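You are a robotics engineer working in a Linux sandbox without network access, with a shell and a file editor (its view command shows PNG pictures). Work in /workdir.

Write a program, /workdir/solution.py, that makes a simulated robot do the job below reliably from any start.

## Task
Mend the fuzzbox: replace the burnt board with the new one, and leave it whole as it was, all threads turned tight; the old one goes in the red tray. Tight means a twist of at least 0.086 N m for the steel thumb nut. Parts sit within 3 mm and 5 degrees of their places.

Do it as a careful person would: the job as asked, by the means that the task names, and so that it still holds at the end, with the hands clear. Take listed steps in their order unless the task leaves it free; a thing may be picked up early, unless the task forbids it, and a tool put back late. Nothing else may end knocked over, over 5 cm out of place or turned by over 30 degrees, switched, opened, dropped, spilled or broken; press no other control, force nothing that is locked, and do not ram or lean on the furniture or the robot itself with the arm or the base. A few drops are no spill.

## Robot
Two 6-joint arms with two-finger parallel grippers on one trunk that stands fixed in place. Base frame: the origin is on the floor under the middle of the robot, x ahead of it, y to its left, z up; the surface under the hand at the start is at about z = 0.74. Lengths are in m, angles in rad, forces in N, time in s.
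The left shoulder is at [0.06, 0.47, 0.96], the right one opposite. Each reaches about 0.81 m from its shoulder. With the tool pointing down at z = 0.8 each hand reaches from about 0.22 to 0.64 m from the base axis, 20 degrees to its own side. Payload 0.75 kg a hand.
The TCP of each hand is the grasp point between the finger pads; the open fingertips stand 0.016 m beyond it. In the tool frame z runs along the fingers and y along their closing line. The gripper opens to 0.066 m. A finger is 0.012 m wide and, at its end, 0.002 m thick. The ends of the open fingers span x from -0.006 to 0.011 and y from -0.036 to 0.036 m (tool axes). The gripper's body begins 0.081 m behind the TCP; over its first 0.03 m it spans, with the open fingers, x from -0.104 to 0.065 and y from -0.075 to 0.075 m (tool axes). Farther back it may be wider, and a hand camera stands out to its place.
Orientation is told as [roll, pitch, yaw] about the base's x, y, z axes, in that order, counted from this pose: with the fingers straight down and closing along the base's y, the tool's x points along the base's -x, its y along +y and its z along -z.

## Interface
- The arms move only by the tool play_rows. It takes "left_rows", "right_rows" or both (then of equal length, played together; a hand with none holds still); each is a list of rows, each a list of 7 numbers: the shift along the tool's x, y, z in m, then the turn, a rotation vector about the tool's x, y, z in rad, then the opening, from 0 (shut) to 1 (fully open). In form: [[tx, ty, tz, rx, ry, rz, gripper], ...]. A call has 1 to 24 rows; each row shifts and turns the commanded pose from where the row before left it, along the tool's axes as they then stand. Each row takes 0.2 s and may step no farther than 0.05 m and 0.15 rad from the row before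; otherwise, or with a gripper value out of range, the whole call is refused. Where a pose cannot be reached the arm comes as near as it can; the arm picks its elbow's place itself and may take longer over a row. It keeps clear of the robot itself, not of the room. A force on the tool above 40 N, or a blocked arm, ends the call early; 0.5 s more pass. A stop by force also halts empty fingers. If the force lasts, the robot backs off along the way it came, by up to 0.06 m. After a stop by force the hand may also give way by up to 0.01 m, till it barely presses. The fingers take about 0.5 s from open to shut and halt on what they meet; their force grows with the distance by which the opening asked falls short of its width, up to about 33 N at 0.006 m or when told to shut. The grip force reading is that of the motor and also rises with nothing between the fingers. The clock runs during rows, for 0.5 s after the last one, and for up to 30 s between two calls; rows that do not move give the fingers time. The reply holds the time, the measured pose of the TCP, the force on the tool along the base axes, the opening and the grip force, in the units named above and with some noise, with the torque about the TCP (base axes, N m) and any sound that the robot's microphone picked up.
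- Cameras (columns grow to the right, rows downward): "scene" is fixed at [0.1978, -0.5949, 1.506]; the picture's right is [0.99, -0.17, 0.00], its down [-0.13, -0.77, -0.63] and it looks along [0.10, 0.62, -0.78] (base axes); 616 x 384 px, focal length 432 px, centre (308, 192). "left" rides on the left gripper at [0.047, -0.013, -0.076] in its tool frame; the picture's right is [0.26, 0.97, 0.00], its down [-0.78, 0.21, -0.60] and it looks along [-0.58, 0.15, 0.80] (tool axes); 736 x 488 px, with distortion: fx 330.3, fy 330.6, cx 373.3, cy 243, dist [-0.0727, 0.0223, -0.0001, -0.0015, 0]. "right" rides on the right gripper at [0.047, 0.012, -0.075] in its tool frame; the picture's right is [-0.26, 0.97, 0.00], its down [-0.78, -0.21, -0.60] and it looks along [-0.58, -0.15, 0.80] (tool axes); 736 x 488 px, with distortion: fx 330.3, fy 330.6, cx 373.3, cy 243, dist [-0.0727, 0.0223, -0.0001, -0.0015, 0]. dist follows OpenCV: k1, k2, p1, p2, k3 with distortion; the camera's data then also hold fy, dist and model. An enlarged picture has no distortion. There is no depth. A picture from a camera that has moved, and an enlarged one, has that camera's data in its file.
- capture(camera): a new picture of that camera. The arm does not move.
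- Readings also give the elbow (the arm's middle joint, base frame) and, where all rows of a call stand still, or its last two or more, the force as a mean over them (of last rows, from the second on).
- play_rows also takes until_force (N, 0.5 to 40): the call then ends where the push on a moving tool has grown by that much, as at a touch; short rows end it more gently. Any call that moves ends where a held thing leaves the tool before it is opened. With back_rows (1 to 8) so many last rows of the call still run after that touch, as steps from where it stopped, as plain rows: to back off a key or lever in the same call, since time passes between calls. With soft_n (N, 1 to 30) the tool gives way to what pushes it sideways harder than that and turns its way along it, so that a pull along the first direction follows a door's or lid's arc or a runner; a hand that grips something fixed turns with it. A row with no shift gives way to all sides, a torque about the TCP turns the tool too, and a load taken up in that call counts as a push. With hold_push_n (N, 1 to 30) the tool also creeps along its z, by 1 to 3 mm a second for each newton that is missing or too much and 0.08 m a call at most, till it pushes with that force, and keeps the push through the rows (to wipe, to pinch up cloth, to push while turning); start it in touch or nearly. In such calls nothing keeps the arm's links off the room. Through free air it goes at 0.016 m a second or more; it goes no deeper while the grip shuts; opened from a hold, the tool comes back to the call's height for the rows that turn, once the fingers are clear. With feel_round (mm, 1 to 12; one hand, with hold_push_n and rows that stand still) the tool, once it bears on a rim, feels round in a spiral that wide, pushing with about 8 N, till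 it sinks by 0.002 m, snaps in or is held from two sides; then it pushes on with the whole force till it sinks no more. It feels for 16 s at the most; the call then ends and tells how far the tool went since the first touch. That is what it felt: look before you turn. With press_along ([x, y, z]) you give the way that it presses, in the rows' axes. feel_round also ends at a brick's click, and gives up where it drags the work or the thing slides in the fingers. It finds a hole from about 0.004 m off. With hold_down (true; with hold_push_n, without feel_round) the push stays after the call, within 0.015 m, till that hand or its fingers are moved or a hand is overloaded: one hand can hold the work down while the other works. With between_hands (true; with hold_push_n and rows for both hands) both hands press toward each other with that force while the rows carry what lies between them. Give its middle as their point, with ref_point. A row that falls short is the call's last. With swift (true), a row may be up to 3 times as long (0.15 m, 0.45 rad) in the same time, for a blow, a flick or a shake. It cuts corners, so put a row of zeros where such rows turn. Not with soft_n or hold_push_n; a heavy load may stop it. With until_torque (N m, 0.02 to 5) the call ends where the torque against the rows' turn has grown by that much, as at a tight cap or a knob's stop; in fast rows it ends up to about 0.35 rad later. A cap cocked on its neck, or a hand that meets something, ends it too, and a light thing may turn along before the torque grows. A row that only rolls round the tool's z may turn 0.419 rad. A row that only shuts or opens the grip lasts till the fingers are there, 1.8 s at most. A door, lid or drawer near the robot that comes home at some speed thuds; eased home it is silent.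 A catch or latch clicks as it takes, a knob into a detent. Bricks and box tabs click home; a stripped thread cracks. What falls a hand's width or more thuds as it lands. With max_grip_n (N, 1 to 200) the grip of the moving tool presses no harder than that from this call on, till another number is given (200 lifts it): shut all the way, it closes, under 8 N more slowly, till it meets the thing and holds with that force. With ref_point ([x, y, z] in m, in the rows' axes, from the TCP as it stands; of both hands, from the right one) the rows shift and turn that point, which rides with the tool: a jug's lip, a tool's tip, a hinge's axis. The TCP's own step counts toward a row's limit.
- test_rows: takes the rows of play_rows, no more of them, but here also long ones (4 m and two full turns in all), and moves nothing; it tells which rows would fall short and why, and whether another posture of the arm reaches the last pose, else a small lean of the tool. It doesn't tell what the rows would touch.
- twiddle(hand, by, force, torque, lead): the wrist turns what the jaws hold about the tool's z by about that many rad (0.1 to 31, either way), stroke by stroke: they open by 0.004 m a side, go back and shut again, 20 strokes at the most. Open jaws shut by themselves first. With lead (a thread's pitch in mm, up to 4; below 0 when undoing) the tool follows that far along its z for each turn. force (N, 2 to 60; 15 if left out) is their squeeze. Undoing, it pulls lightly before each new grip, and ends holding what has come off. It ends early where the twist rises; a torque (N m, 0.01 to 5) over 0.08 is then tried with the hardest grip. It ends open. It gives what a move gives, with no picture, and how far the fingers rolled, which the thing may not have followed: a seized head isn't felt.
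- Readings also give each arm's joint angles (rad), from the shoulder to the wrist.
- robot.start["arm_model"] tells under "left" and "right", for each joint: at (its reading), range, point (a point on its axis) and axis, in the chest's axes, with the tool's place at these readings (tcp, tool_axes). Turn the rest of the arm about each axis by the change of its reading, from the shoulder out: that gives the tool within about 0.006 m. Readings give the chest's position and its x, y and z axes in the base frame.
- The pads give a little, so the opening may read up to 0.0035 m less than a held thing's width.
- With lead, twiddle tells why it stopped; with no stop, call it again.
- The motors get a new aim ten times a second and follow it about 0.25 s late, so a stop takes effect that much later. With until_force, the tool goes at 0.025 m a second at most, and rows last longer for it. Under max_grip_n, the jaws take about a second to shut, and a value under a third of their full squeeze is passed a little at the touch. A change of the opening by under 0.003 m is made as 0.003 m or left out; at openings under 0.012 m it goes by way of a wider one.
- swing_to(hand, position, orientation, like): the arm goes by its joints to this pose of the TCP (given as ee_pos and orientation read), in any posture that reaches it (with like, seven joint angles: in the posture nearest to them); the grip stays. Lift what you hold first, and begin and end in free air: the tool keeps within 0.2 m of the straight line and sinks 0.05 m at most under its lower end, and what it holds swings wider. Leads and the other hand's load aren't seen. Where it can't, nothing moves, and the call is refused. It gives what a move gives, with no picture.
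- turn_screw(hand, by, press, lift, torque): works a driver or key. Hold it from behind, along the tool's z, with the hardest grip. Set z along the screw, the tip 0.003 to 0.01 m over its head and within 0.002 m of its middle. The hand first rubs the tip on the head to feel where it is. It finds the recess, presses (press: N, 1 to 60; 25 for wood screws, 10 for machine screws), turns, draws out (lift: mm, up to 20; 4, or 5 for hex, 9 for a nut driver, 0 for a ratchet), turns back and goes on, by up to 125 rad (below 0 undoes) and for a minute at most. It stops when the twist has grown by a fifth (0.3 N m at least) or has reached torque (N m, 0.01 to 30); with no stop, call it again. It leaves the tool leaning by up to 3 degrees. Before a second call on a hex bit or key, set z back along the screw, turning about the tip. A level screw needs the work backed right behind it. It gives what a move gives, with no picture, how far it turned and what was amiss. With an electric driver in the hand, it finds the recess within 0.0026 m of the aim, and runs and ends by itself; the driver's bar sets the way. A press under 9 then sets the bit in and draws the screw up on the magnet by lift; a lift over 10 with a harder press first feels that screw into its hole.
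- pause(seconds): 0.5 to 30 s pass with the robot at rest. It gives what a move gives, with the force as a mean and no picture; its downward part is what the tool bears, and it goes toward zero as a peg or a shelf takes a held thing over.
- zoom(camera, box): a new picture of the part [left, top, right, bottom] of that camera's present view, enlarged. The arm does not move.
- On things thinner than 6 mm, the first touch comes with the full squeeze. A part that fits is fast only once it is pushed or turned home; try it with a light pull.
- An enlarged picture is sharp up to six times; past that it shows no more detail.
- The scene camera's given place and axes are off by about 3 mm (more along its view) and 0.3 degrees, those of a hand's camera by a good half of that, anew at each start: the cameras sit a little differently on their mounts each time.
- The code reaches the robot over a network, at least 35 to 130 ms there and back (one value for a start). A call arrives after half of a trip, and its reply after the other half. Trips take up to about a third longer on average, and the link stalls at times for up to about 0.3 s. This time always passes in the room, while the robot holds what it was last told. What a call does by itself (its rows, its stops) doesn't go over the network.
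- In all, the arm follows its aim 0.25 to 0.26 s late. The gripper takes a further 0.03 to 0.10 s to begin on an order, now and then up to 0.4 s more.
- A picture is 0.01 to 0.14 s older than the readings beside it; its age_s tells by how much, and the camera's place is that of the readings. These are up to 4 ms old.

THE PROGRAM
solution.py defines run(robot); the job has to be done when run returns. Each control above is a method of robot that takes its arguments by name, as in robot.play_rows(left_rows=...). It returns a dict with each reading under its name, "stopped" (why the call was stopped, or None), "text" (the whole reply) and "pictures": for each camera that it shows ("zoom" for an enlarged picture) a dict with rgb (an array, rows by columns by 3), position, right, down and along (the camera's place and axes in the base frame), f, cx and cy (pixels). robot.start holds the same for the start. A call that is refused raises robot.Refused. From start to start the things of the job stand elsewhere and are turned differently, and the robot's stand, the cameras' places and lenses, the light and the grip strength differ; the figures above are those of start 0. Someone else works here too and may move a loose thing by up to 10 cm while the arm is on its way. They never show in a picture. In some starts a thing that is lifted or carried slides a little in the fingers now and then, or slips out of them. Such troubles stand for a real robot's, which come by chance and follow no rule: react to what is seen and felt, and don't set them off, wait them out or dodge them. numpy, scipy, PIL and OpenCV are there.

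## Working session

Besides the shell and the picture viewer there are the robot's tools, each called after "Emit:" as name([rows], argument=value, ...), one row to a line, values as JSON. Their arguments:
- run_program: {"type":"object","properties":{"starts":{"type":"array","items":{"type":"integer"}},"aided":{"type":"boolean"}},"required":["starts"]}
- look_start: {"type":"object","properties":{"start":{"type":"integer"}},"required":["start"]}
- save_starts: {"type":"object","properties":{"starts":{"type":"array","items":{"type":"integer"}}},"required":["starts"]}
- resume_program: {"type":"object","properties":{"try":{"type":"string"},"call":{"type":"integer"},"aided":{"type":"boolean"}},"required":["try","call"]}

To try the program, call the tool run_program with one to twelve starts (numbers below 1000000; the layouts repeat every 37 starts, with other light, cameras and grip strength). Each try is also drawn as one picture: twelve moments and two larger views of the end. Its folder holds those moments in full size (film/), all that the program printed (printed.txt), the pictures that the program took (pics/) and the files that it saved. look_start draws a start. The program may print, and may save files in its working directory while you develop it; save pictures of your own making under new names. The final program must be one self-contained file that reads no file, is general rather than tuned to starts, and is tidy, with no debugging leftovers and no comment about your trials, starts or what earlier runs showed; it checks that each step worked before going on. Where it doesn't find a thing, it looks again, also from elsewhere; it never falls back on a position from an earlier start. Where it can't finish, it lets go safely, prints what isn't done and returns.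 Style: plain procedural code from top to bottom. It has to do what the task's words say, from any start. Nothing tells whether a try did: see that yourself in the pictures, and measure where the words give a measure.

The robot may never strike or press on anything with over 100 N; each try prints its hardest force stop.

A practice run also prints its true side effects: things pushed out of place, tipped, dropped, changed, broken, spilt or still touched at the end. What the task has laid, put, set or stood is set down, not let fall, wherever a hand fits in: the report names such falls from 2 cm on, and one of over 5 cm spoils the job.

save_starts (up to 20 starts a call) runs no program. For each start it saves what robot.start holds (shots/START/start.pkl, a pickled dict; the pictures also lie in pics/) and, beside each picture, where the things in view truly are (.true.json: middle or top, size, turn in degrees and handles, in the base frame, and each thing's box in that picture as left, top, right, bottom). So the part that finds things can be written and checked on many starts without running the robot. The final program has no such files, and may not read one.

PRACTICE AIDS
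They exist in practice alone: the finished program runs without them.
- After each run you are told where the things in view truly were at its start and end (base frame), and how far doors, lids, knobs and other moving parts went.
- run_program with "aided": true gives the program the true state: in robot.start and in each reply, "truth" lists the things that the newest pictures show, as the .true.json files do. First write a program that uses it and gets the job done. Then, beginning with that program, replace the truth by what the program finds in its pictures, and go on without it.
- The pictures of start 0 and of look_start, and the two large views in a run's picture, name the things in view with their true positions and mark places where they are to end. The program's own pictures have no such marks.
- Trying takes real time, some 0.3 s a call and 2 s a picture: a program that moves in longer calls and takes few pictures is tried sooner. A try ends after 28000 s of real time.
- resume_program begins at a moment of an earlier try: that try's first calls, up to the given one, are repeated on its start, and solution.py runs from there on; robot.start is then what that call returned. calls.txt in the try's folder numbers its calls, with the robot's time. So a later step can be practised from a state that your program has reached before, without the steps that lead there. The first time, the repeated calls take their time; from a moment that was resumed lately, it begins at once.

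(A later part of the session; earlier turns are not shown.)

```bash
cd /workdir/dev; cat parts/40_vis.py parts/50_find.py
```

```text
# ---------------------------------------------------------------- pictures

def make_view(picture, pose):
    lens = np.array([[picture["f"], 0, picture["cx"]], [0, picture.get("fy", picture["f"]), picture["cy"]], [0, 0, 1]])
    rgb = np.asarray(picture["rgb"], np.float32)
    if "dist" in picture:
        rgb = cv2.undistort(rgb, lens, np.asarray(picture["dist"], float))
    return {"rgb": cv2.GaussianBlur(rgb, (0, 0), 0.8), "lens": lens, "pose": pose,
            "free": np.ones(rgb.shape[:2], np.uint8)}


def blank_out(view, points):
    ring = cv2.convexHull(np.clip(project(view, points), -3e4, 3e4).round().astype(np.int32))
    cv2.fillConvexPoly(view["free"], ring, 0)


def look(arm):
    """A picture from the hand's camera once the arm has settled, with the fingers marked as in the way."""
    take_readings(arm, arm.robot.pause(seconds=0.5))
    picture = arm.robot.capture(camera=arm.name)["pictures"][arm.name]
    arm.angles = angles_at(arm, camera_pose(picture) @ inv(arm.mount), arm.angles)
    arm.pose = true_pose(arm, arm.angles, arm.fix)
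    view = make_view(picture, true_camera(arm, arm.angles, arm.fix))
    for solid in FINGER:
        for side in (1, -1):
            blank_out(view, carry(arm.pose, (solid + arm.width / 2 * Y) * [1, side, 1]))
    return view


def project(view, points):
    rays = carry(inv(view["pose"]), points) @ view["lens"].T
    return rays[..., :2] / np.maximum(rays[..., 2:], 0.005)


def sample(image, pixels):
    grid = np.clip(pixels, -9, 9999).astype(np.float32).reshape(len(pixels), -1, 2)
    return cv2.remap(image, grid, None, cv2.INTER_LINEAR).reshape(pixels.shape[:-1] + image.shape[2:])


def contrast(inner, outer, cues):
    step = np.log((inner + 12) / (outer + 12))
    plain = 2 * np.abs(step.mean(-1)) + 3 * norm(step - step.mean(-1, keepdims=True), axis=-1)
    return np.where(cues.any(-1), (step * cues).sum(-1), plain)


def outline(view, shape, pose):
    """Points of the shape that lie on its visible outlines, with outward normals in the picture and cues."""
    free, found = view["free"].copy(), []
    for solid, cue, *traits in shape:
        pixels = project(view, carry(pose, solid))
        ring = cv2.convexHull(pixels.astype(np.float32), returnPoints=False)[:, 0]
        if cue:
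            after = np.roll(ring, -1)
            sides = pixels[after] - pixels[ring]
            lengths = norm(sides, axis=1) + 1e-9
            spans = np.minimum(lengths, 500)
            ends = np.cumsum(spans)
            count = max(12, int(ends[-1] / 5), min(32, int(ends[-1] / 3)))
            marks = (np.arange(count) + 0.5) * ends[-1] / count
            side = np.searchsorted(ends, marks)
            share = ((ends[side] - marks) / spans[side])[:, None]
            spots = solid[ring[side]] * share + solid[after[side]] * (1 - share)
            outward = sides[side, ::-1] * [1, -1] / lengths[side, None]
            near = project(view, carry(pose, spots))[:, None] + outward[:, None] * [[-3], [0], [3]]
            seen = sample(free, near).all(1)
            if "top" in traits:
                seen &= spots[:, 2] > solid[:, 2].max() - 0.002
            found.append((spots[seen], outward[seen], np.tile(CUES[cue], (seen.sum(), 1))))
        corners = np.clip(pixels[ring], -3e4, 3e4).round().astype(np.int32)
        if "hollow" in traits:
            free &= cv2.polylines(cv2.fillConvexPoly(np.zeros_like(free), corners, 1), [corners], True, 1, 9)
        else:
            cv2.fillConvexPoly(free, corners, 0)
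    return [np.vstack(column) for column in zip(*found)]


def find_edges(view, pixels, normals, cues, reach):
    """How far along each normal the likeliest edge lies, and how much to trust it."""
    steps = np.arange(-reach - 2, reach + 2.1, 0.5)
    spots = pixels[:, None] + normals[:, None] * steps[:, None]
    along = normals[:, None, ::-1] * [1.5, -1.5]
    colours = sum(sample(view["rgb"], spots + k * along) for k in (-1, 0, 1)) / 3
    free = sample(view["free"], spots + along * 2) & sample(view["free"], spots - along * 2)
    strength = contrast(colours[:, :-8], colours[:, 8:], cues[:, None]) * free[:, :-8] * free[:, 8:]
    slope = norm(colours[:, 6:-2] - colours[:, 2:-6], axis=-1)
    peak = (slope[:, 1:-1] >= slope[:, :-2]) & (slope[:, 1:-1] > slope[:, 2:])
    offsets = steps[5:-5]
    merit = peak * np.tanh(strength[:, 1:-1] / 0.6) * np.exp(-0.7 * (offsets / reach) ** 2)
    best, rows = merit.argmax(1), np.arange(len(pixels))
    before, at, after = (slope[rows, best + k] for k in range(3))
    shift = offsets[best] + np.clip(0.25 * (after - before) / np.maximum(2 * at - before - after, 1e-6), -0.25, 0.25)
    return shift, np.clip((merit[rows, best] - 0.12) / 0.3, 0, 1)


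def fit(view, shape, guess, slack, reaches=(12, 8, 5, 3, 3)):
    """Move the shape onto the picture's edges, held near the guess by slack (its likely
    error in shift and turn). Gives the pose and the share of the outline that lies on edges."""
    pose, stiffness = guess, np.diag(1 / np.square(slack))
    for reach in reaches:
        points, normals, cues = outline(view, shape, pose)
        if len(points) < 10:
            return pose, 0.0
        pixels = project(view, carry(pose, points))
        shift, trust = find_edges(view, pixels, normals, cues, reach)
        edges = pixels + normals * shift[:, None]
        for scale in (0.5, 0.3, 0.2):
            placed = carry(pose, points)
            pixels = project(view, placed)
            miss = ((edges - pixels) * normals).sum(1)
            pull = np.stack([((project(view, placed + 1e-5 * axis) - pixels) * normals).sum(1) / 1e-5
                             for axis in (X, Y, Z)], 1)
            rates = np.hstack([pull, np.cross(placed - pose[:3, 3], pull)])
            weight = trust / (1 + (miss / (reach * scale)) ** 2) ** 2 / (reach / 3) ** 2
            pose = nudge(pose, np.linalg.solve(rates.T @ (rates * weight[:, None]) + stiffness,
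                                               rates.T @ (weight * miss) - stiffness @ difference(pose, guess)))
    in_glare = sample(view["rgb"], pixels[:, None] + normals[:, None] * [[-2], [2]]).min((1, 2)) > 215
    return pose, np.sum(trust * (np.abs(miss) < 1.2) * ~in_glare) / (len(miss) - 0.7 * in_glare.sum() + 5)


def sweep(view, shape, guess, span, step, yaws, count):
    """The level shifts and turns of the guess whose outlines show the most contrast."""
    ticks = np.arange(-span, span + step / 2, step)
    shifts = np.stack(np.meshgrid(ticks, ticks, [0.0], indexing="ij"), -1).reshape(-1, 3)
    margin = max(2.0, 0.8 * step * view["lens"][0, 0] / norm(guess[:3, 3] - view["pose"][:3, 3]))
    whole = dict(view, free=np.ones((1500, 1500), np.uint8), lens=view["lens"].copy())
    whole["lens"][:2, 2] += 750 - project(view, guess[:3, 3])
    hits = []
    for yaw in yaws:
        pose = nudge(guess, np.r_[0, 0, 0, yaw * Z])
        points, normals, cues = outline(whole, shape, pose)
        keep = slice(None, None, 1 + len(points) // 100)
        pixels = project(view, carry(pose, points[keep])[:, None] + shifts)
        inner, outer = pixels - margin * normals[keep, None], pixels + margin * normals[keep, None]
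        free = sample(view["free"], inner) & sample(view["free"], outer)
        gain = np.tanh(contrast(sample(view["rgb"], inner), sample(view["rgb"], outer), cues[keep, None]) / 0.5)
        score = ((gain * free).sum(0) / (0.7 * free.sum(0) + 0.3 * len(free))).astype(np.float32)
        tops = np.flatnonzero(score == cv2.dilate(score.reshape(len(ticks), -1), np.ones((5, 5))).ravel())
        hits += [(score[k], frame(shifts[k]) @ pose) for k in tops[np.argsort(-score[tops])[:count]]]
    return [pose for _, pose in sorted(hits, key=lambda hit: -hit[0])[:count]]


# ---------------------------------------------------------------- finding things

def viewpoint(arm, place, distance, yaw, lean=0.0):
    """A pose that shows the place just beyond the fingertips, or beside what they hold, swung round it into reach."""
    sight = (TIP - 0.004) * Z - arm.mount[:3, 3]
    if arm.held:
        sight, distance, yaw = np.array([-0.1, 0.7 * arm.side, 0.7]), distance + 0.1, (yaw - heading(arm, place)) / 3
    pose = hand_pose(place, yaw, lean)
    pose[:3, 3] -= pose[:3, :3] @ sight / norm(sight) * distance
    while stretch(arm, pose) > REACH + 0.015:
        axes = turn(heading(arm, pose[:3, 3]) * Z)
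        pose = nudge(pose, np.r_[axes @ X * -0.002, axes @ Y * -0.02])
    return pose


def look_from(arm, pose):
    if not arm.held:
        arm.opening = SPAN
    travel(arm, pose)
    return look(arm)


def locate(view, shape, guesses, slack):
    return max((fit(view, shape, guess, slack) for guess in guesses), key=lambda found: found[1], default=(None, 0.0))


def glimpse(view, thing, least=0.5):
    """Whether the picture shows the thing about where it was; if so, its pose is renewed."""
    slack = [0.003, 0.003, 0.0007, 0.004, 0.004, 0.001] if thing.round else [0.003, 0.003, 0.002, 0.004, 0.004, 0.05]
    if thing.dropped_by and not thing.round:
        slack = [0.01] * 3 + [0.08] * 3
    pose, support = locate(view, thing.shape, [thing.pose], slack)
    if support < 0.78:
        yaws = [0.0] if thing.round else [-0.14, -0.07, 0, 0.07, 0.14]
        guesses = sweep(view, thing.shape, thing.pose, 0.018, 0.002, yaws, 3)
        if thing.shape is NEW_BOARD:
            guesses.append(pose @ level(0 * Z, np.pi))
        farther = locate(view, thing.shape, guesses, slack)
        if farther[1] > support + 0.08:
            pose, support = farther
    if support > least:
        thing.pose = level(carry(pose, thing.pinch), yaw_of(pose)) @ frame(-thing.pinch)
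    return support > least


def scan(job, view, thing, span):
    """Whether the picture shows the thing anywhere within span of where it was; if so, its pose is renewed."""
    yaws = [0.0] if thing.round else np.arange(36) * np.pi / 18
    step = np.clip(thing.size[0] / 18, 0.0025, 0.006)
    others = [pose_of(job, other) for other in job.things if other is not thing
              and not (thing is job.box and other.fitted) and (other.round or not thing.dropped_by)]
    guesses = [guess for guess in sweep(view, thing.shape, thing.pose, span, step, yaws, 14)
               if all(other is None or norm((guess - other)[:2, 3]) > 0.01 + thing.size[1] / 4 for other in others)]
    slack = [0.01, 0.01, 0.002, 0.01, 0.01, 0.001] if thing.round else [0.015] * 3 + [0.08] * 3
    pose, support = locate(view, thing.shape, guesses, slack)
    if support > 0.62:
        thing.pose = level([*pose[:2, 3], thing.pose[2, 3]], yaw_of(pose))
    return support > 0.62


def search(job, arm, thing, span=0.15):
    """Look for the thing from high up and from several sides; gives True each time that it seems to show."""
    place = thing.pose[:3, 3].copy()
    for aside, lean, shift in [(0, -0.3, (0, 0)), (0.9, -0.1, (0, 0)), (-0.7, -0.3, (0, 0)),
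                               (0.5, -0.3, (-0.08, -0.08)), (0.5, -0.3, (-0.08, 0.08)), (0, 0, (0.05, 0))]:
        rest(arm.other)
        view = look_from(arm, viewpoint(arm, place + [*shift, 0], 0.22, heading(arm, place) + aside * arm.side, lean))
        thing.pose = level(place + [*shift, 0], yaw_of(thing.pose))
        if scan(job, view, thing, span):
            yield True
    thing.pose[:3, 3] = place


def inspect(arm, thing):
    """Whether a close look, from one side or another, shows the thing where it was."""
    for aside, lean in [(0, -0.25), (0.9, 0.05)]:
        place = thing.pose[:3, 3]
        distance = max(0.075, DECK + 0.055 - place[2])
        view = look_from(arm, viewpoint(arm, place, distance, heading(arm, place) + aside * arm.side, lean))
        if glimpse(view, thing):
            return True
    return False


def find(job, arm, thing):
    rest(arm.other)
    require(inspect(arm, thing) or any(inspect(arm, thing) for _ in search(job, arm, thing)),
            thing.name + " was not found")


def agreed_fit(views, shape, guess):
    """The pose of a small shape on which the pictures agree, and their mean support for it."""
    fits = [fit(view, shape, guess, [0.003, 0.003, 0.0005, 0.004, 0.004, 0.3], (5, 3, 3)) for view in views]
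    weights = np.array([support for _, support in fits]) ** 4 + 1e-9
    pose = nudge(guess, np.average([difference(found, guess) for found, _ in fits], 0, weights))
    return pose, np.mean([fit(view, shape, pose, [2e-4] * 6, (3, 3))[1] for view in views])


def scan_fallen(job, views, part, place, span):
    """The ways in which the pictures may show a fallen knob or nut within span of the place, on the
    cover or on the table, each as its support, pose and shape, the likeliest first."""
    found = []
    hidden = [carry(pose_of(job, other), other.fitted_shape[-1][0])
              for other in job.knobs + job.nuts if other is not part]
    for height, in_the_way in ((DECK, BUTTON), (TABLE, CLOSED)):
        for view, solid in product(views, hidden + [carry(job.box.pose, in_the_way[-1][0])]):
            blank_out(view, solid)
        for view, shape in product(views, (part.upright_shape, part.lying_shape, part.upturned_shape)):
            yaws = np.arange(8 if shape is part.lying_shape else 1) * np.pi / 8
            for guess in sweep(view, shape, level([*place[:2], height]), span, 0.0025, yaws, 5):
                if over_box(job, guess) == (height == DECK) and 0.22 < guess[0, 3] < job.box.home[0, 3] + 0.14:
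                    pose, support = agreed_fit(views, shape, guess)
                    found.append((support, level([*pose[:2, 3], height], yaw_of(pose)), shape))
    found.sort(key=lambda way: -way[0])
    return [way for count, way in enumerate(found)
            if way[0] > 0.3 and all(norm((way[1] - better[1])[:3, 3]) > 0.02 for better in found[:count])]


def look_round(arm, place, distance):
    return [look_from(arm, viewpoint(arm, place, distance, heading(arm, place) + aside * arm.side, lean))
            for aside, lean in [(-0.9, 0), (1.2, 0), (0, -0.35)]]


def find_fallen(job, arm, part):
    """Find a fallen knob or nut from afar and see from near by how it lies; its pose and shape are renewed."""
    best = (0.36, None, None)
    for place in part.pose[:3, 3] + [(0, 0, 0), (-0.06, -0.1, 0), (-0.06, 0.1, 0)]:
        for _, pose, _ in scan_fallen(job, look_round(arm, place, 0.2), part, place, 0.2)[:3]:
            if best[0] < 0.55:
                views = look_round(arm, pose[:3, 3], max(0.075, DECK + 0.07 - pose[2, 3]))
                best = max([best] + scan_fallen(job, views, part, pose[:3, 3], 0.02), key=lambda way: way[0])
        if best[0] > 0.45:
            break
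    require(best[2], part.name + " was not found")
    note('fallen', best[0])
    _, part.pose, part.shape = best


def bare_table(arm, cells):
    """Which cells of the table on the arm's side show plain wood."""
    bare = np.zeros(cells.shape[:2], np.uint8)
    for place, yaw in [((0.34, 0.44), 0.1), ((0.3, 0.12), -0.2), ((0.4, 0.3), -1.4)]:
        view = look_from(arm, hand_pose([place[0], place[1] * arm.side, 1.0], yaw * arm.side, -0.35))
        shades = np.log(cv2.GaussianBlur(view["rgb"], (0, 0), 1.5) + 12)
        smooth = cv2.morphologyEx(shades, cv2.MORPH_GRADIENT, np.ones((7, 7))).max(-1) < 0.16
        hues = -np.diff(shades, axis=-1)
        seen = sample(view["free"], project(view, cells))
        seen_hues = sample(hues, project(view, cells))[seen > 0]
        wood = np.median(seen_hues[seen_hues[:, 1] >= np.median(seen_hues[:, 1])], axis=0)
        wooden = (np.abs(hues - wood) < [0.2, 0.6 * wood[1]]).all(-1) | (view["rgb"].min(-1) > 205)
        bare |= seen & sample((smooth & wooden).astype(np.uint8), project(view, cells))
    return bare


def choose_spot(job, arm, part):
    """Whether there is a free place for the part on the arm's side of the table; if so, it is kept for it."""
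    rest(arm.other)
    cells = np.stack(np.meshgrid(np.arange(0.1, 0.7, 0.004), np.arange(-0.72, 0.72, 0.004), TABLE, indexing="ij"), -1)
    cells = cells[:, :, 0]
    if arm.held is not job.cover:  # which would hide the table
        arm.bare = bare_table(arm, cells)
    bare = arm.bare * np.ones(cells.shape[:2], np.uint8)
    for other in job.things:
        for pose in (None if other.fitted else other.pose, other.spot):
            if pose is not None and (other is not part or arm.held):
                bare[(np.abs(carry(inv(pose), cells)[..., :2]) < np.array(other.size) / 2 + 0.006).all(-1)] = 0
    room = cv2.distanceTransform(np.pad(bare, 1), cv2.DIST_L2, 5)[1:-1, 1:-1] * 0.004

    # Wood counts as table if it is near the things that stand there and no edge lies between.
    box = job.box.pose[:3, 3]
    standing = np.array([thing.pose[:2, 3] for thing in (job.box, job.tray, job.spare)])
    beyond = np.maximum(standing.min(0) - cells[..., :2], cells[..., :2] - standing.max(0)).max(-1)
    patches = cv2.connectedComponents((room > 0.009).astype(np.uint8))[1]
    away = norm(cells[..., :2] - arm.points[1][:2], axis=-1)
    allowed = ((beyond < 0.2) & np.isin(patches, patches[beyond < 0.05]) & (away > 0.24) & (away < REACH - 0.04)
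               & (cells[..., 0] > NEAREST + norm(part.pinch[:2]))
               & (norm(cells - box, axis=-1) > 0.14 + part.size[1] / 2))
    detour = norm(cells - [box[0] - 0.06, box[1] + 0.2 * arm.side, TABLE], axis=-1)

    best = -np.inf
    plan = np.stack(np.meshgrid(*[np.linspace(-0.5, 0.5, 11) * max(side, 0.04) for side in part.size], 0), -1)
    for yaw in -np.pi / 2 + arm.side * np.array([0] if part.round else [0, 0.5, 1, 1.57, -0.5]):
        offsets = (carry(level(0 * Z, yaw), plan.reshape(-1, 3))[:, :2] / 0.004).round().astype(int)
        margin = np.min([np.roll(room, -offset, (0, 1)) for offset in offsets], axis=0)
        merit = np.where(allowed & (margin > 0.009), np.minimum(margin, 0.035) - 0.08 * detour, -np.inf)
        if merit.max() > best + 0.001:
            best, part.spot = merit.max(), level([*cells.reshape(-1, 3)[merit.argmax(), :2], part.level_z], yaw)
    note('spot', part.name, best, None if part.spot is None else part.spot[:3, 3], picture=(bare, allowed, part))
    return best > -np.inf


# ---------------------------------------------------------------- calibration

def solve_fix(arm, sightings, box, box_slack):
    """The arm's errors, and the box's place, that best explain how its camera saw the box and the fingertips."""
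    spread = np.r_[0.012, 0.008, 0.008, 0.06, 0.06, 0.1, 0.008, 0.004, 0.003, [0.0013] * 3, [0.002] * 3,
                   box_slack * np.array([1, 1, 5])]

    def placed(values):
        return level(box[:3, 3] + [*values[15:17], 0], yaw_of(box) + values[17])

    def misses(scaled):
        values = scaled * spread
        rows = [difference(true_camera(arm, angles, values[:15]) @ seen, placed(values)) for angles, seen in sightings]
        rows = (np.array(rows) / [4e-4, 4e-4, 5e-4, 3e-3, 3e-3, 2e-3]).ravel()
        rows = np.append(rows, (carry(nudge(arm.mount, values[9:15]), arm.tips) - TIP * Z) / 3e-4)
        return np.r_[rows / (1 + (rows / 4) ** 2) ** 0.25, scaled]

    result = least_squares(misses, np.r_[arm.fix, 0, 0, 0] / spread, max_nfev=20)
    arm.fix = (result.x * spread)[:15]
    arm.pose = true_pose(arm, arm.angles, arm.fix)
    return placed(result.x * spread), np.abs(result.fun[:-len(spread)]).max()


def see_fingertips(arm, views):
    """Note where the camera sees the fingertips, which alone stay sharp in the mean of several pictures."""
    mean = dict(views[0], rgb=np.mean([view["rgb"] for view in views], axis=0),
                pose=nudge(arm.mount, arm.fix[9:]), free=np.ones_like(views[0]["free"]))
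    guesses = [frame(depth * Z) for depth in (-0.003, 0, 0.003)]
    pose, support = locate(mean, FINGERTIPS, guesses, [0.002] * 3 + [0.003] * 3)
    if support > 0.7:
        arm.tips = carry(inv(mean["pose"]) @ pose, TIP * Z)
    note('tips', support, carry(pose, TIP * Z) * 1e3)


def calibrate(arm, box, box_slack):
    """Look at the box from several sides to learn where the hand truly is. Tells whether the looks agree."""
    views, sightings, arm.opening = [], [], SPAN
    rest(arm.other)
    for aside, lean, distance in [(0, -0.2, 0.14), (-1.3, 0, 0.1), (-0.5, 0.35, 0.12), (0.1, -0.3, 0.08),
                                  (1.9, -0.2, 0.085), (1.0, 0, 0.08), (0, 0, 0.075)]:
        place = box.pose[:3, 3]
        move(arm, viewpoint(arm, place, distance, heading(arm, place) + aside * arm.side, lean))
        view = look(arm)
        views.append(view)
        guesses = sweep(view, box.shape, box.pose, 0.036 if len(sightings) < 2 else 0.012, 0.003, (-0.1, 0, 0.1), 2)
        pose, support = locate(view, box.shape, guesses, [0.015] * 3 + [0.08] * 3)
        if support > 0.45:
            sightings.append((arm.angles, inv(view["pose"]) @ pose))
            box.pose, _ = solve_fix(arm, sightings, box.pose, box_slack)
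        elif len(views) > len(sightings) + 2 or (box_slack > 0.01 and not sightings):
            return False
    see_fingertips(arm, views)
    box.pose, miss = solve_fix(arm, sightings, box.pose, box_slack)
    note('calib', arm.name, len(sightings), round(miss, 2), (arm.fix * 1e3).round(1), box.pose[:3, 3].round(4))
    return miss < 6


def calibrate_both(job):
    """Calibrate the nearer arm on the box, and then the other one on the place that the first has found."""
    first = best_arm(job, job.box.pose)
    return calibrate(first, job.box, 0.03) and calibrate(first.other, job.box, 0.0003)
```

```bash
cd /workdir/dev; cat parts/60_hand.py
```

```text
# ---------------------------------------------------------------- handling

def pinch_pose(arm, *grips, wanted=0.0):
    """The pose for the first of these grips, each a place and a yaw, leant as near as wanted as all can be reached."""
    choices = [[hand_pose(place, yaw, lean) @ frame(-PINCH) for place, yaw in grips]
               for lean in sorted(np.arange(-35, 36) * 0.02, key=lambda lean: abs(lean - wanted))]
    return min(choices, key=lambda hands: max(REACH, *(stretch(arm, hand) for hand in hands)))[0]


def grip_pose(arm, part, *poses):
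    """How the arm grips the part at the first pose so that it also gets to the others:
    a round part as suits the last pose, any other across its width."""
    twist = 0 if arm.side > 0 else np.pi
    if part.round:
        twist = nearest_angle(FLATS, heading(arm, poses[-1][:3, 3]) - yaw_of(poses[-1]))
    return pinch_pose(arm, *[(carry(pose, part.pinch), yaw_of(pose) + twist) for pose in poses])


def low_pose(arm, box, tip, way):
    """The fingers lying low, their tip and the way they point given in the box's frame, mirrored for the left hand."""
    place = carry(box, np.multiply(tip, [-arm.side, 1, 1]))
    inward = -arm.side * wrap(yaw_of(box) + np.arctan2(way[1], -arm.side * way[0]))
    inward = max(inward, (0.41 - place[0]) / 0.075)  # keeps the wrist off the robot's stand
    return hand_pose(place, -arm.side * inward, 1.1) @ frame([-0.008, 0, -TIP])


def come_in_low(arm, goal):
    swing(arm, frame([0.01, 0.05 * arm.side, 0.09]) @ goal)
    arm.opening, arm.lying_low = 0.0, True
    for height in (0.07, 0.035, 0.014, 0.005):
        move(arm, raised(goal, height), stride=0.008)
    move(arm, raised(goal, -0.003), stride=0.002, free=False)


def pressing_pose(arm, box, part):
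    """How the arm's shut fingers, lying low, bear on the box while the other hand works on the part."""
    across, along, height = part.seat[:3, 3]
    if height < 0:
        tip, way = (0.033, -0.052, -0.005), (-0.56, 0.83)  # on the front rim of the open case
    elif along > 0 and across * arm.side > 0:
        tip, way = (0.005, 0.008, 0), (-0.56, 0.83)  # in the middle, for the far knob
    else:
        tip, way = (0.056, 0.017, 0), (-0.87, 0.5)  # at its own end of the cover
    return low_pose(arm, box, tip, way)


def hold_box(job, arm, part):
    """Press the box down on the table until the arm is sent to rest."""
    goal = pressing_pose(arm, job.box.pose, part)
    stand_back(job)
    come_in_low(arm, goal)
    require(abs(arm.pose[2, 3] - goal[2, 3]) < 0.005, "the holding hand met something on its way down")
    bear(arm, arm.angles, -27 * Z)
    require(abs(arm.pose[2, 3] - goal[2, 3]) < 0.007, "the holding hand slid off the box")


def reach_for(job, arm, part, hand):
    """Bring the open fingers round the part, after a last look from just above it."""
    before, view = pose_of(job, part), look_from(arm, raised(hand, 0.04))
    require(glimpse(view, job.box if part.fitted else part), part.name + " is no longer where it was")
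    arm.opening = part.width + 0.015
    descend(arm, pose_of(job, part) @ inv(before) @ hand)


def take_hold(job, arm, part, tolerance=0.003):
    grip(arm, 0)
    require(abs(arm.width - part.width) < tolerance, "the fingers missed " + part.name)
    part.in_hand = inv(arm.pose) @ pose_of(job, part)
    part.in_hand[1, 3] -= carry(part.in_hand, part.pinch)[1]
    arm.held, arm.snapped = part, False


def grasp(job, arm, part, hand):
    reach_for(job, arm, part, hand)
    take_hold(job, arm, part)


def check_hold(arm):
    """See how the held part lies in the fingers now. Gives the picture, with the part marked as in the way."""
    part, view = arm.held, look(arm)
    require(arm.width > 0.004, part.name + " slipped out of the fingers")
    from_hand = dict(view, pose=inv(arm.pose) @ view["pose"])
    slack = [0.002, 0.0005, 0.001, 0.005, 0.02, 0.001 if part.round else 0.03]
    pose, support = fit(from_hand, part.shape, part.in_hand, slack)
    if support > 0.25:
        part.in_hand = pose
    for solid, *_ in part.shape:
        blank_out(view, carry(arm.pose @ part.in_hand, solid * [1.1, 1.1, 1]))
    return view


def hand_for(arm, pose):
    """The hand's pose that brings the held part to this pose; a round part ends turned if the wrist needs that."""
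    hand = pose @ inv(arm.held.in_hand)
    aside = heading(arm, pose[:3, 3]) - facing(arm, hand)
    if arm.held.round and abs(aside) > 0.4:
        hand = level(pose[:3, 3], aside) @ frame(-pose[:3, 3]) @ hand
    return hand


def let_go(arm):
    bear(arm, arm.angles, 0 * Z)
    grip(arm, arm.width + 0.014)
    arm.held = None


def withdraw(arm):
    let_go(arm)
    move(arm, raised(arm.pose, 0.035), stride=0.007, free=False)


def set_down(arm, pose):
    part = arm.held
    travel(arm, raised(hand_for(arm, pose), 0.035))
    check_hold(arm)
    hand = hand_for(arm, pose)
    for height in (0.018, 0.005):
        move(arm, raised(hand, height), stride=0.005)
    move(arm, raised(hand, -0.002), stride=0.002, free=False)
    reached = arm.pose @ part.in_hand
    note('down', part.name, (difference(reached, pose) * 1e3).round(1))
    require(reached[2, 3] < pose[2, 3] + 0.007, "something is in the way of " + part.name)
    part.pose, part.spot = level([*reached[:2, 3], pose[2, 3]], yaw_of(reached)), None
    withdraw(arm)


def pick_up(job, arm, part, goal):
    find(job, arm, part)
    grasp(job, arm, part, grip_pose(arm, part, part.pose, goal))
    part.spot = part.pose
    move(arm, raised(arm.pose, 0.02), stride=0.005, free=False)


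def height_over_seat(job, arm):
    return (arm.pose @ arm.held.in_hand)[2, 3] - (job.box.pose @ arm.held.seat)[2, 3]


def lift_off(job, arm, start):
    """Draw the held part straight up until it is clear of its pins."""
    part = arm.held
    move(arm, raised(start, part.depth + 0.012), stride=0.002, free=False)
    require(arm.pose[2, 3] > start[2, 3] + part.depth + 0.002, part.name + " does not come off")
    part.pose = pose_of(job, part)
    set_fitted(job, part, False)


def sight_seat(job, arm):
    """Carry the held part over the box and see where exactly its seat is."""
    part = arm.held
    hand = raised(hand_for(arm, job.box.pose @ part.seat), 0.05 - part.seat[2, 3])
    travel(arm, hand @ frame(-0.022 * X) if part.pin else hand)
    view = check_hold(arm)
    if not part.pin or not glimpse(view, job.box):
        watch_box(job, arm)
    if not part.pin:
        return job.box.pose @ part.seat
    pose, support = fit(view, part.pin, job.box.pose, [0.0015, 0.0015, 1e-4, 1e-4, 1e-4, 1e-4], (6, 4, 3, 3))
    return (pose if support > 0.25 else job.box.pose) @ part.seat


def lower_in(job, arm, gap):
    """Lower the held part onto its seat, trying round about until it sinks to within this gap of it."""
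    part = arm.held
    for count in range(6):
        offset = (0.0005 if part.pin else 0.0009) * np.sqrt(count) * turn(2.4 * count * Z) @ X
        hand = hand_for(arm, frame(offset) @ sight_seat(job, arm))
        travel(arm, raised(hand, part.depth + 0.02))
        for height in (0.012, 0.007, 0.003):
            move(arm, raised(hand, part.depth + height), stride=0.002)
        note('aim', part.name, (difference(arm.pose, hand) * 1e3).round(1), (offset * 1e3).round(1))
        move(arm, raised(hand, -0.002), stride=0.0012, free=False)
        note('   over seat', round(height_over_seat(job, arm) * 1e3, 1), (difference(arm.pose, hand) * 1e3).round(1))
        if height_over_seat(job, arm) > 0.002:
            bear(arm, arm.angles, -11 * Z)
            note('   pushed', round(height_over_seat(job, arm) * 1e3, 1), (difference(arm.pose, hand) * 1e3).round(1))
        if arm.width > 0.004 and height_over_seat(job, arm) < gap:
            return
        move(arm, raised(arm.pose, 0.015), stride=0.003, free=False)
    raise RuntimeError(part.name + " does not go onto its seat")


def watch_box(job, arm):
    """Have the other hand make sure that the box is still there while this one's load hides it."""
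    before, place, other = job.box.pose, job.box.pose[:3, 3], arm.other
    view = look_from(other, viewpoint(other, place, 0.22, heading(other, place), 0.45))
    blank_out(view, carry(arm.pose @ arm.held.in_hand, arm.held.shape[-1][0] * [1.05, 1.05, 1]))
    require(glimpse(view, job.box, 0.35) and norm((job.box.pose - before)[:2, 3]) < 0.012,
            "the fuzzbox is no longer where it was")
    job.box.pose = before
```

```bash
cd /workdir/dev; cat parts/70_job.py
```

```text
# ---------------------------------------------------------------- steps

def get_bearings(job, box):
    """Find the box, calibrate the arms on it, and find the new board and the red tray."""
    box.pose = level([0.39, 0.03, DECK])
    require(any(calibrate_both(job) for arm in job.arms for _ in search(job, arm, box, 0.2)),
            "the fuzzbox was not seen clearly")
    box.home = box.pose
    for arm, thing, height in zip(job.arms, (job.spare, job.tray), (TABLE + 0.004, TABLE)):
        thing.pose = level([box.pose[0, 3], box.pose[1, 3] + 0.28 * arm.side, height])
        require(any(inspect(arm, thing) for _ in search(job, arm, thing, 0.18)), thing.name + " was not found")


def shift_box(job, goal):
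    """Take the closed box by its footswitch, just clear of the table, to the goal. Tells whether it had to be moved."""
    box, arm = job.box, best_arm(job, job.box.pose, goal)
    for count in range(4):
        find(job, arm, box)
        if norm(difference(goal, box.pose) * [1, 1, 0, 0, 0, 0.1]) < 0.01:
            return count > 0
        grasp(job, arm, job.cover, grip_pose(arm, job.cover, box.pose, goal))
        hand = hand_for(arm, goal)
        try:
            move(arm, raised(arm.pose, 0.018), raised(hand, 0.018), hand, stride=0.006, free=False)
        finally:  # wherever the hand has stopped, the box is lowered before it is let go
            move(arm, raised(arm.pose, hand[2, 3] - arm.pose[2, 3]), stride=0.004, free=False)
            reached = arm.pose @ job.cover.in_hand
            box.pose = level([*reached[:2, 3], DECK], yaw_of(reached))
            withdraw(arm)
    raise RuntimeError("the fuzzbox does not follow the hand")


def draw_up_box(job, box):
    """Set the box where both hands get at it, clear of the trays, and keep a place free for the cover."""
    x, y = np.clip(box.pose[:2, 3], [0.382, -0.045], [0.405, 0.045])
    y = np.clip(y, job.tray.pose[1, 3] + 0.2, job.spare.pose[1, 3] - 0.2)
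    if shift_box(job, level([x, y, DECK], np.clip(yaw_of(box.pose), -1.9, -1.7))):
        require(calibrate_both(job), "the fuzzbox was not seen clearly")
    require(any(choose_spot(job, arm, job.cover) for arm in job.arms), "there is no room on the table for the cover")


def put_back_box(job, box):
    shift_box(job, box.home)


def begin_removal(job, arm, part):
    require(choose_spot(job, arm, part), "there is no room on the table for " + part.name)
    find(job, arm, job.box)


def unplug(job, arm, part, hand):
    """Pull a push-fit part off, harder and harder, while the other hand holds the box down."""
    hold_box(job, arm.other, part)
    grasp(job, arm, part, hand)
    start, angles = arm.pose, arm.angles
    for force in range(6, 36, 2):
        reply = bear(arm, angles, force * Z)
        if "pop" in reply["text"] or arm.pose[2, 3] > start[2, 3] + 0.004:
            break
    note('pulled', part.name, force, "pop" in reply["text"])
    lift_off(job, arm, start)
    rest(arm.other)


def push_home(job, arm):
    """Push the held part down, harder and harder, until it snaps in."""
    angles = arm.angles
    for force in range(13, 41, 3):
        if not arm.snapped:
            bear(arm, angles, -force * Z)
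            note('   push', force, round(height_over_seat(job, arm) * 1e3, 1))
    require(arm.snapped, arm.held.name + " does not snap in")


def take_off_knob(job, knob):
    arm = best_arm(job, pose_of(job, knob))
    begin_removal(job, arm, knob)
    place = carry(pose_of(job, knob), knob.pinch)
    held_from = facing(arm.other, pressing_pose(arm.other, job.box.pose, knob))
    yaws = [yaw for yaw in yaw_of(job.box.pose) + FLATS if 1.3 < wrap(held_from - yaw) * arm.side < 2.1]
    unplug(job, arm, knob, pinch_pose(arm, (place, nearest_angle(yaws, heading(arm, place)))))
    set_down(arm, knob.spot)


def nut_pose(job, nut, yaw):
    return hand_pose(pose_of(job, nut)[:3, 3] + (0.0035 + TIP) * Z, yaw)


def reach_for_nut(job, arm, nut):
    reach_for(job, arm, nut, nut_pose(job, nut, heading(arm, pose_of(job, nut)[:3, 3])))


def wind_back(job, arm, nut, angle, inset=0.0005):
    """Open, turn the wrist to this angle from its middle, see where the nut is now and
    take it again, by inset off the wrist's axis toward the middle of the pads."""
    if arm.opening == 0:
        bear(arm, arm.angles, 3 * Z)
    grip(arm, 0.042)
    roll(arm, arm.side * arm.angles[5] + angle)
    require(glimpse(look(arm), job.box), "the fuzzbox is no longer where it was")
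    goal = nut_pose(job, nut, facing(arm, arm.pose)) @ frame(-inset * X)
    for allowed in np.linspace(0.001, 0.0018, 9):
        if norm(difference(goal, arm.pose)[:3] / [1, 1, 1.6]) > allowed:
            move(arm, goal, stride=0.002)
    note('   wind', (difference(arm.pose, goal) * 1e3).round(1), round(nut.rise * 1e3, 1))
    grip(arm, 0)
    require(abs(arm.width - nut.width) < 0.003, "the fingers missed " + nut.name)
    bear(arm, arm.angles, -7 * Z)


def screw(job, arm, nut, angle, pace=0.4, **options):
    """Turn the nut clockwise, keeping count of its height. Tells whether the twist ended the turn."""
    before = arm.angles[5]
    stopped = roll(arm, angle, pace, **options)["stopped"]
    nut.rise += arm.side * (arm.angles[5] - before) * LEAD
    nut.seat[2, 3] = np.clip(nut.rise, 0, THREAD)
    set_fitted(job, nut, True)
    if stopped: note('stop', options, nut.rise / LEAD, arm.angles[5] - before)
    return stopped


def comes_off(job, arm, nut):
    """Lift the nut a little and see whether the box stays behind."""
    wind_back(job, arm, nut, STROKE / 2)
    screw(job, arm, nut, -STROKE / 2)
    start = arm.pose
    nut.in_hand = inv(start) @ level([*start[:2, 3], pose_of(job, nut)[2, 3]], yaw_of(job.box.pose))
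    arm.held, arm.snapped = nut, False
    move(arm, raised(start, 0.012), stride=0.002, free=False)
    box, _ = fit(check_hold(arm), CLOSED, job.box.pose, [0.005] * 3 + [0.05] * 3)
    gap = (arm.pose @ nut.in_hand - box @ nut.seat)[2, 3]
    note('free?', gap * 1e3, (arm.pose[2, 3] - start[2, 3]) * 1e3)
    if gap < 0.005:
        move(arm, start, stride=0.002, free=False)
        let_go(arm)
    return gap >= 0.005


def take_off_nut(job, nut):
    arm = best_arm(job, pose_of(job, nut))
    begin_removal(job, arm, nut)
    reach_for_nut(job, arm, nut)
    for _ in range(14):
        if nut.rise > THREAD and comes_off(job, arm, nut):
            lift_off(job, arm, arm.pose)
            return set_down(arm, nut.spot)
        wind_back(job, arm, nut, STROKE / 2)
        screw(job, arm, nut, -STROKE)
    raise RuntimeError(nut.name + " does not come off")


def take_off_cover(job, cover):
    arm = next((arm for arm in job.arms if choose_spot(job, arm, cover)), None)
    require(arm, "there is no room on the table for the cover")
    find(job, arm, job.box)
    grasp(job, arm, cover, grip_pose(arm, cover, job.box.pose, cover.spot))
    lift_off(job, arm, arm.pose)
    set_down(arm, cover.spot)


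def take_out_board(job, board):
    arm = best_arm(job, pose_of(job, board), job.tray.pose)
    find(job, arm, job.box)
    unplug(job, arm, board, grip_pose(arm, board, pose_of(job, board)))
    move(arm, raised(arm.pose, 0.045), stride=0.007)


def tray_place(job, arm):
    """Where the burnt board goes in the red tray: square to its walls, the way round that suits the arm."""
    place, square = job.tray.pose[:3, 3], yaw_of(job.tray.pose)
    handy = heading(arm, place) + (0 if arm.side > 0 else np.pi)
    return level(place + 0.004 * Z, nearest_angle(square + np.arange(4) * np.pi / 2, handy))


def lay_in_tray(job, arm):
    find(job, arm, job.tray)
    arm.held.shape = BURNT_BOARD_ON_RED
    set_down(arm, tray_place(job, arm))


def lies_in_tray(job, arm, board):
    board.shape = BURNT_BOARD_ON_RED if norm((board.pose - job.tray.pose)[:2, 3]) < 0.06 else BURNT_BOARD
    find(job, arm, board)
    find(job, arm, job.tray)
    return (np.abs(carry(inv(job.tray.pose) @ board.pose, PLATE)[:, :2]) < np.array(job.tray.size) / 2).all()


def put_in_tray(job, board):
    arm = next((arm for arm in job.arms if arm.held), best_arm(job, board.pose, job.tray.pose))
    if not arm.held:
        if lies_in_tray(job, arm, board):
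            return
        pick_up(job, arm, board, tray_place(job, arm))
    lay_in_tray(job, arm)
    require(lies_in_tray(job, arm, board), board.name + " is not in the red tray")


def fetch(job, part, gap):
    """Pick the part up and lower it onto its seat. Gives the arm that holds it there."""
    arm = best_arm(job, part.pose, job.box.pose @ part.seat)
    if not part.pin:  # a large part will hide the box, so the hand looks first, from where it will stand
        find(job, arm, job.box)
        glimpse(look_from(arm, raised(grip_pose(arm, part, job.box.pose @ part.seat, part.pose), 0.06)), job.box)
    pick_up(job, arm, part, job.box.pose @ part.seat)
    lower_in(job, arm, gap)
    return arm


def plug_in(job, part):
    arm = fetch(job, part, part.depth / 2 + 0.0005)
    push_home(job, arm)
    set_fitted(job, part, True)
    withdraw(arm)


def put_on(job, part):
    arm = fetch(job, part, 0.0045)
    part.rise = part.seat[2, 3]
    set_fitted(job, part, True)
    withdraw(arm)


def run_down(job, arm, nut):
    """Give the nut one stroke, near the cover a slow one in overlapping parts. Tells whether the twist rose."""
    wind_back(job, arm, nut, -STROKE / 2)
    if nut.rise > 0.0015:
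        return screw(job, arm, nut, STROKE, until_torque=0.08)
    for _ in range(3):
        if screw(job, arm, nut, (STROKE + 0.4) / 3, 0.085, until_torque=0.08):
            return True
        screw(job, arm, nut, -0.2)
    return False


def tighten(job, nut):
    """Run the nut down until the twist rises, then try it with twice the twist that counts as tight."""
    arm = best_arm(job, pose_of(job, nut))
    find(job, arm, job.box)
    reach_for_nut(job, arm, nut)
    for _ in range(14):
        if run_down(job, arm, nut):
            withdraw(arm)
            swing(arm, raised(arm.pose, 0.02))
            reach_for_nut(job, arm, nut)
            wind_back(job, arm, nut, 0, 0.002)
            if screw(job, arm, nut, 0.7, 0.03, until_torque=2 * TIGHT):
                screw(job, arm, nut, 0.06, 0.03)
                withdraw(arm)
                stand_back(job)
                return require(nut.rise < 0.0015, nut.name + " jams before it is down")
    raise RuntimeError(nut.name + " does not get tight")


# ---------------------------------------------------------------- the job

def empty_hands(job):
    """Set down what the hands hold, note where anything fell that they have lost, and bring them to rest."""
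    for arm in job.arms:
        part = arm.held
        if part:
            grip(arm, 0)
            set_fitted(job, part, arm.snapped or (part.fitted and height_over_seat(job, arm) < part.depth))
            reached = arm.pose @ part.in_hand
            part.pose = level([*reached[:2, 3], part.level_z], yaw_of(reached))
            if not part.fitted and arm.width < 0.004 and (part.round or over_box(job, part.pose, 0.03)):
                part.dropped_by = arm
        if part and not part.fitted and arm.width >= 0.004:
            move(arm, raised(arm.pose, 0.03), stride=0.004, free=False)
            rest(arm.other)
            if part is job.burnt:
                lay_in_tray(job, arm)
                continue
            if part.spot is None or norm((part.spot - part.pose)[:2, 3]) < 0.01:
                choose_spot(job, arm, part)
            set_down(arm, part.spot)
        elif arm.opening == 0 and not arm.lying_low and not arm.at_rest:
            withdraw(arm)
    stand_back(job)


def retrieve_large_part(job, arm, part):
    """Take hold of the cover or a board if it has fallen on the box."""
    part.pose[2, 3] = (job.box.pose @ part.seat)[2, 3]
    if inspect(arm, part) or any(inspect(arm, part) for _ in search(job, arm, part, 0.1)):
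        grasp(job, arm, part, grip_pose(arm, part, part.pose))
    else:
        part.pose[2, 3] = part.level_z


def nearest_obstacle(job, pose):
    """The yaw and distance from a fallen part to the nearest wall or, on the cover, to what stands nearest."""
    obstacles = carry(job.box.pose, prism(STUDS + SHAFTS + [SWITCH], 0))
    if not over_box(job, pose):
        obstacles = []
        for thing in (job.box, job.tray):
            half, place = np.r_[thing.size, 0] / 2, (inv(thing.pose) @ pose)[:3, 3]
            obstacles.extend(carry(thing.pose, np.clip(place + [X, -X, Y, -Y], -half, half)))
    way = min((obstacles - pose[:3, 3])[:, :2], key=norm)
    return np.arctan2(way[1], way[0]), norm(way)


def fallen_grip_pose(job, arm, part, tipping_yaw):
    """How to grip a fallen knob or nut: across its axis if there is room, else with the fingers along what is
    nearest. On the cover the hand leans back, so that it can tip the part farther forward."""
    place, (toward, room) = carry(part.pose, part.pinch), nearest_obstacle(job, part.pose)
    on_cover, lying = over_box(job, part.pose), part.shape is part.lying_shape
    yaw = yaw_of(part.pose) if lying and room > (0.028 if on_cover else 0.04) else toward
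    handy = heading(arm, place) + 1.4 * arm.side * (on_cover and part.shape is part.upturned_shape)
    yaw = nearest_angle([yaw, yaw + np.pi], tipping_yaw if lying else handy)
    lean = -0.36 * (part.shape is not part.upright_shape) if on_cover else 0.2 * np.cos(yaw - toward) * (room < 0.02)
    return pinch_pose(arm, (place, yaw), wanted=lean)


def retrieve_small_part(job, arm, part):
    """Take hold of a fallen knob or nut, tipping it over on the middle of the cover until it is
    the right way up. A nut that has fallen back on its stud stays there."""
    find(job, arm, job.box)
    seat, tipping = job.box.pose @ part.seat, low_pose(arm, job.box.pose, (0, 0.007, 0.003), (-0.94, 0.33))
    for _ in range(6):
        find_fallen(job, arm, part)
        upright = part.shape is part.upright_shape
        note('LIE', part.name, 'lying' if part.shape is part.lying_shape else 'upright' if upright else 'upturned', part.pose[:3, 3], yaw_of(part.pose))
        if upright and norm((part.pose - seat)[:2, 3]) < 0.007:
            if part.shape is NUT:
                return set_fitted(job, part, True)
            part.pose = raised(seat, part.depth / 2)
        arm.opening = part.width + 0.015
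        descend(arm, fallen_grip_pose(job, arm, part, facing(arm, tipping)))
        take_hold(job, arm, part, 0.003 if upright else 0.013)
        if upright:
            return
        move(arm, raised(arm.pose, TRAVEL + 0.05 - arm.pose[2, 3]), stride=0.008, free=False)
        come_in_low(arm, tipping)
        part.pose = level([*carry(arm.pose, PINCH)[:2], DECK])
        let_go(arm)
        rest(arm)
    raise RuntimeError(part.name + " does not stand upright")


def recover(job):
    """After something went wrong, get every part either onto its seat or onto the table."""
    empty_hands(job)
    for part in job.things:
        if part.dropped_by:
            retrieve = retrieve_small_part if part.round else retrieve_large_part
            retrieve(job, part.dropped_by, part)
            part.dropped_by = None
            empty_hands(job)


def finish(job):
    """Leave the hands empty and clear; a part that can't be set on the table stays on what stopped it."""
    if not any(attempt(job, empty_hands) for _ in range(3)):
        for arm in job.arms:
            if arm.held:
                withdraw(arm)
        stand_back(job)


def attempt(job, action, *things):
    """Whether the action went through; if not, says why."""
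    try:
        action(job, *things)
    except Exception as trouble:
        print("Trouble:", trouble)
        note('TROUBLE', action.__name__, trouble)
        return False
    return True


def carry_out(job, step, thing):
    fitted = thing.fitted
    for _ in range(4):
        if attempt(job, step, thing):
            return True
        if not any(attempt(job, recover) for _ in range(3)):
            return False
        if thing.fitted != fitted:
            return True
    return False


def steps_of(job):
    steps = [(get_bearings, job.box, "find {}, the new board and the red tray"),
             (draw_up_box, job.box, "set {} within reach")]
    steps += [(take_off_knob, knob, "pull off {}") for knob in job.knobs]
    steps += [(take_off_nut, nut, "unscrew {}") for nut in job.nuts]
    steps += [(take_off_cover, job.cover, "lift off {}"), (take_out_board, job.burnt, "pull out {}"),
              (put_in_tray, job.burnt, "put {} in the red tray"), (plug_in, job.spare, "plug in {}"),
              (put_on, job.cover, "put {} back on")]
    for nut in job.nuts:
        steps += [(put_on, nut, "put {} back on"), (tighten, nut, "tighten {}")]
    steps += [(plug_in, knob, "push {} back on") for knob in job.knobs]
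    return steps + [(put_back_box, job.box, "put {} back in its place")]


def run(robot):
    job = new_job(robot)
    steps, undone = steps_of(job), []
    for count, (step, thing, _) in enumerate(steps):
        note('=====', count, step.__name__, thing.name)
        if carry_out(job, step, thing):
            continue
        undone.append(steps[count])
        if step not in (put_in_tray, tighten):  # nothing else waits for these two
            undone += steps[count + 1:]
            break
    if not attempt(job, finish):
        print("Not done: take the hands clear")
    for _, thing, wording in undone:
        print("Not done:", wording.format(thing.name))
    if not undone:
        print("The fuzzbox is mended.")
```

```bash
cd /workdir/dev; cat xdrop.py; ls ../runs/046_start31 | head; sed -n 1,200p ../runs/046_start31/printed.txt | cut -c1-200 | tail -30; cat rng.sh sm.sh
```

```text
def run(robot):
    import traceback,os
    robot,_=begin(robot)
    start=int(os.getcwd().split('start')[-1]);rng=np.random.default_rng(start)
    try:
        job=new_job(robot);S=steps_of(job);side=start%2
        for k in (0,1,2+side,4+side):
            note('=====',k);assert carry_out(job,*S[k][:2])
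        parts=[job.knobs[side],job.nuts[side]]
        for count in range(10):
            if not parts or robot.n>800: break
            part=parts[count%len(parts)];note('=====',20+count,part.name)
            seat=job.box.pose@part.seat;arm=best_arm(job,part.pose,seat)
            if not attempt(job,lambda j:pick_up(job,arm,part,seat)):
                attempt(job,recover);continue
            a,b=arm.pose,hand_for(arm,seat);u=min(1,rng.uniform(0.2,1.1))
            p=nudge(a,difference(b,a)*u);p[2,3]=TRAVEL-rng.uniform(0,0.02);p[:2,3]+=rng.normal(0,0.01,2)
            travel(arm,p@frame(axes=turn(rng.uniform(-0.3,0.3)*X+rng.uniform(-0.3,0)*Y)))
            grip(arm,arm.width+0.005);grip(arm,0);n0=robot.n
            ok=any(attempt(job,recover) for _ in range(3))
            if ok and not part.fitted:
                attempt(job,lambda j:find(job,arm,part))
                t=min([t for t in robot.truth if part.name.split()[-1] in t['name'] and 'centre' in t] or [dict(centre=[0,0,0],tilt=-1)],key=lambda t:norm(np.array(t['centre'])-part.pose[:3,3]))
                ok=t['tilt'] in(0,1,2) and norm(np.array(t['centre'])[:2]-part.pose[:2,3])<0.025
            note('RESULT',part.name,ok,'fitted' if part.fitted else '',n0,robot.n)
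            if not ok or part.fitted:
                parts.remove(part)
                if not ok: break
        attempt(job,finish)
    except Exception: note(traceback.format_exc());print('CRASH')
calls.txt
fallen.pkl
film
film.png
locs.pkl
log.txt
map_140.png
map_149.png
map_194.png
pics
Trouble: the left hand met something on its way down
Trouble: the left hand met something on its way down
Trouble: the left hand met something on its way down
#!/bin/bash
# rng.sh run from to [width]
cd /workdir/runs; awk -v a=$2 -v b=$3 '/^[0-9]/{n=$1+0} n>=a&&n<=b' $(ls -d ${1}* | tail -1)/log.txt | grep -v "look . pause" | cut -c1-${4:-130} | head -${5:-60}
#!/bin/bash
# sm.sh run : short summary of each try
cd /workdir/runs; for d in ${1}*; do echo "## $d $(grep '^[0-9]' $d/log.txt | tail -1 | cut -d' ' -f1,2) $(tail -1 $d/printed.txt)"; awk '/^=====/{s=$2} /^[0-9]/{n=$1} /TROUBLE|Traceback|Error/{print "  ["s"]",n,substr($0,1,150)} /thud|crack|left the|leaves|clatter/{print "  ["s"]",substr($0,1,200)}' $d/log.txt | head -${2:-12}; done
```

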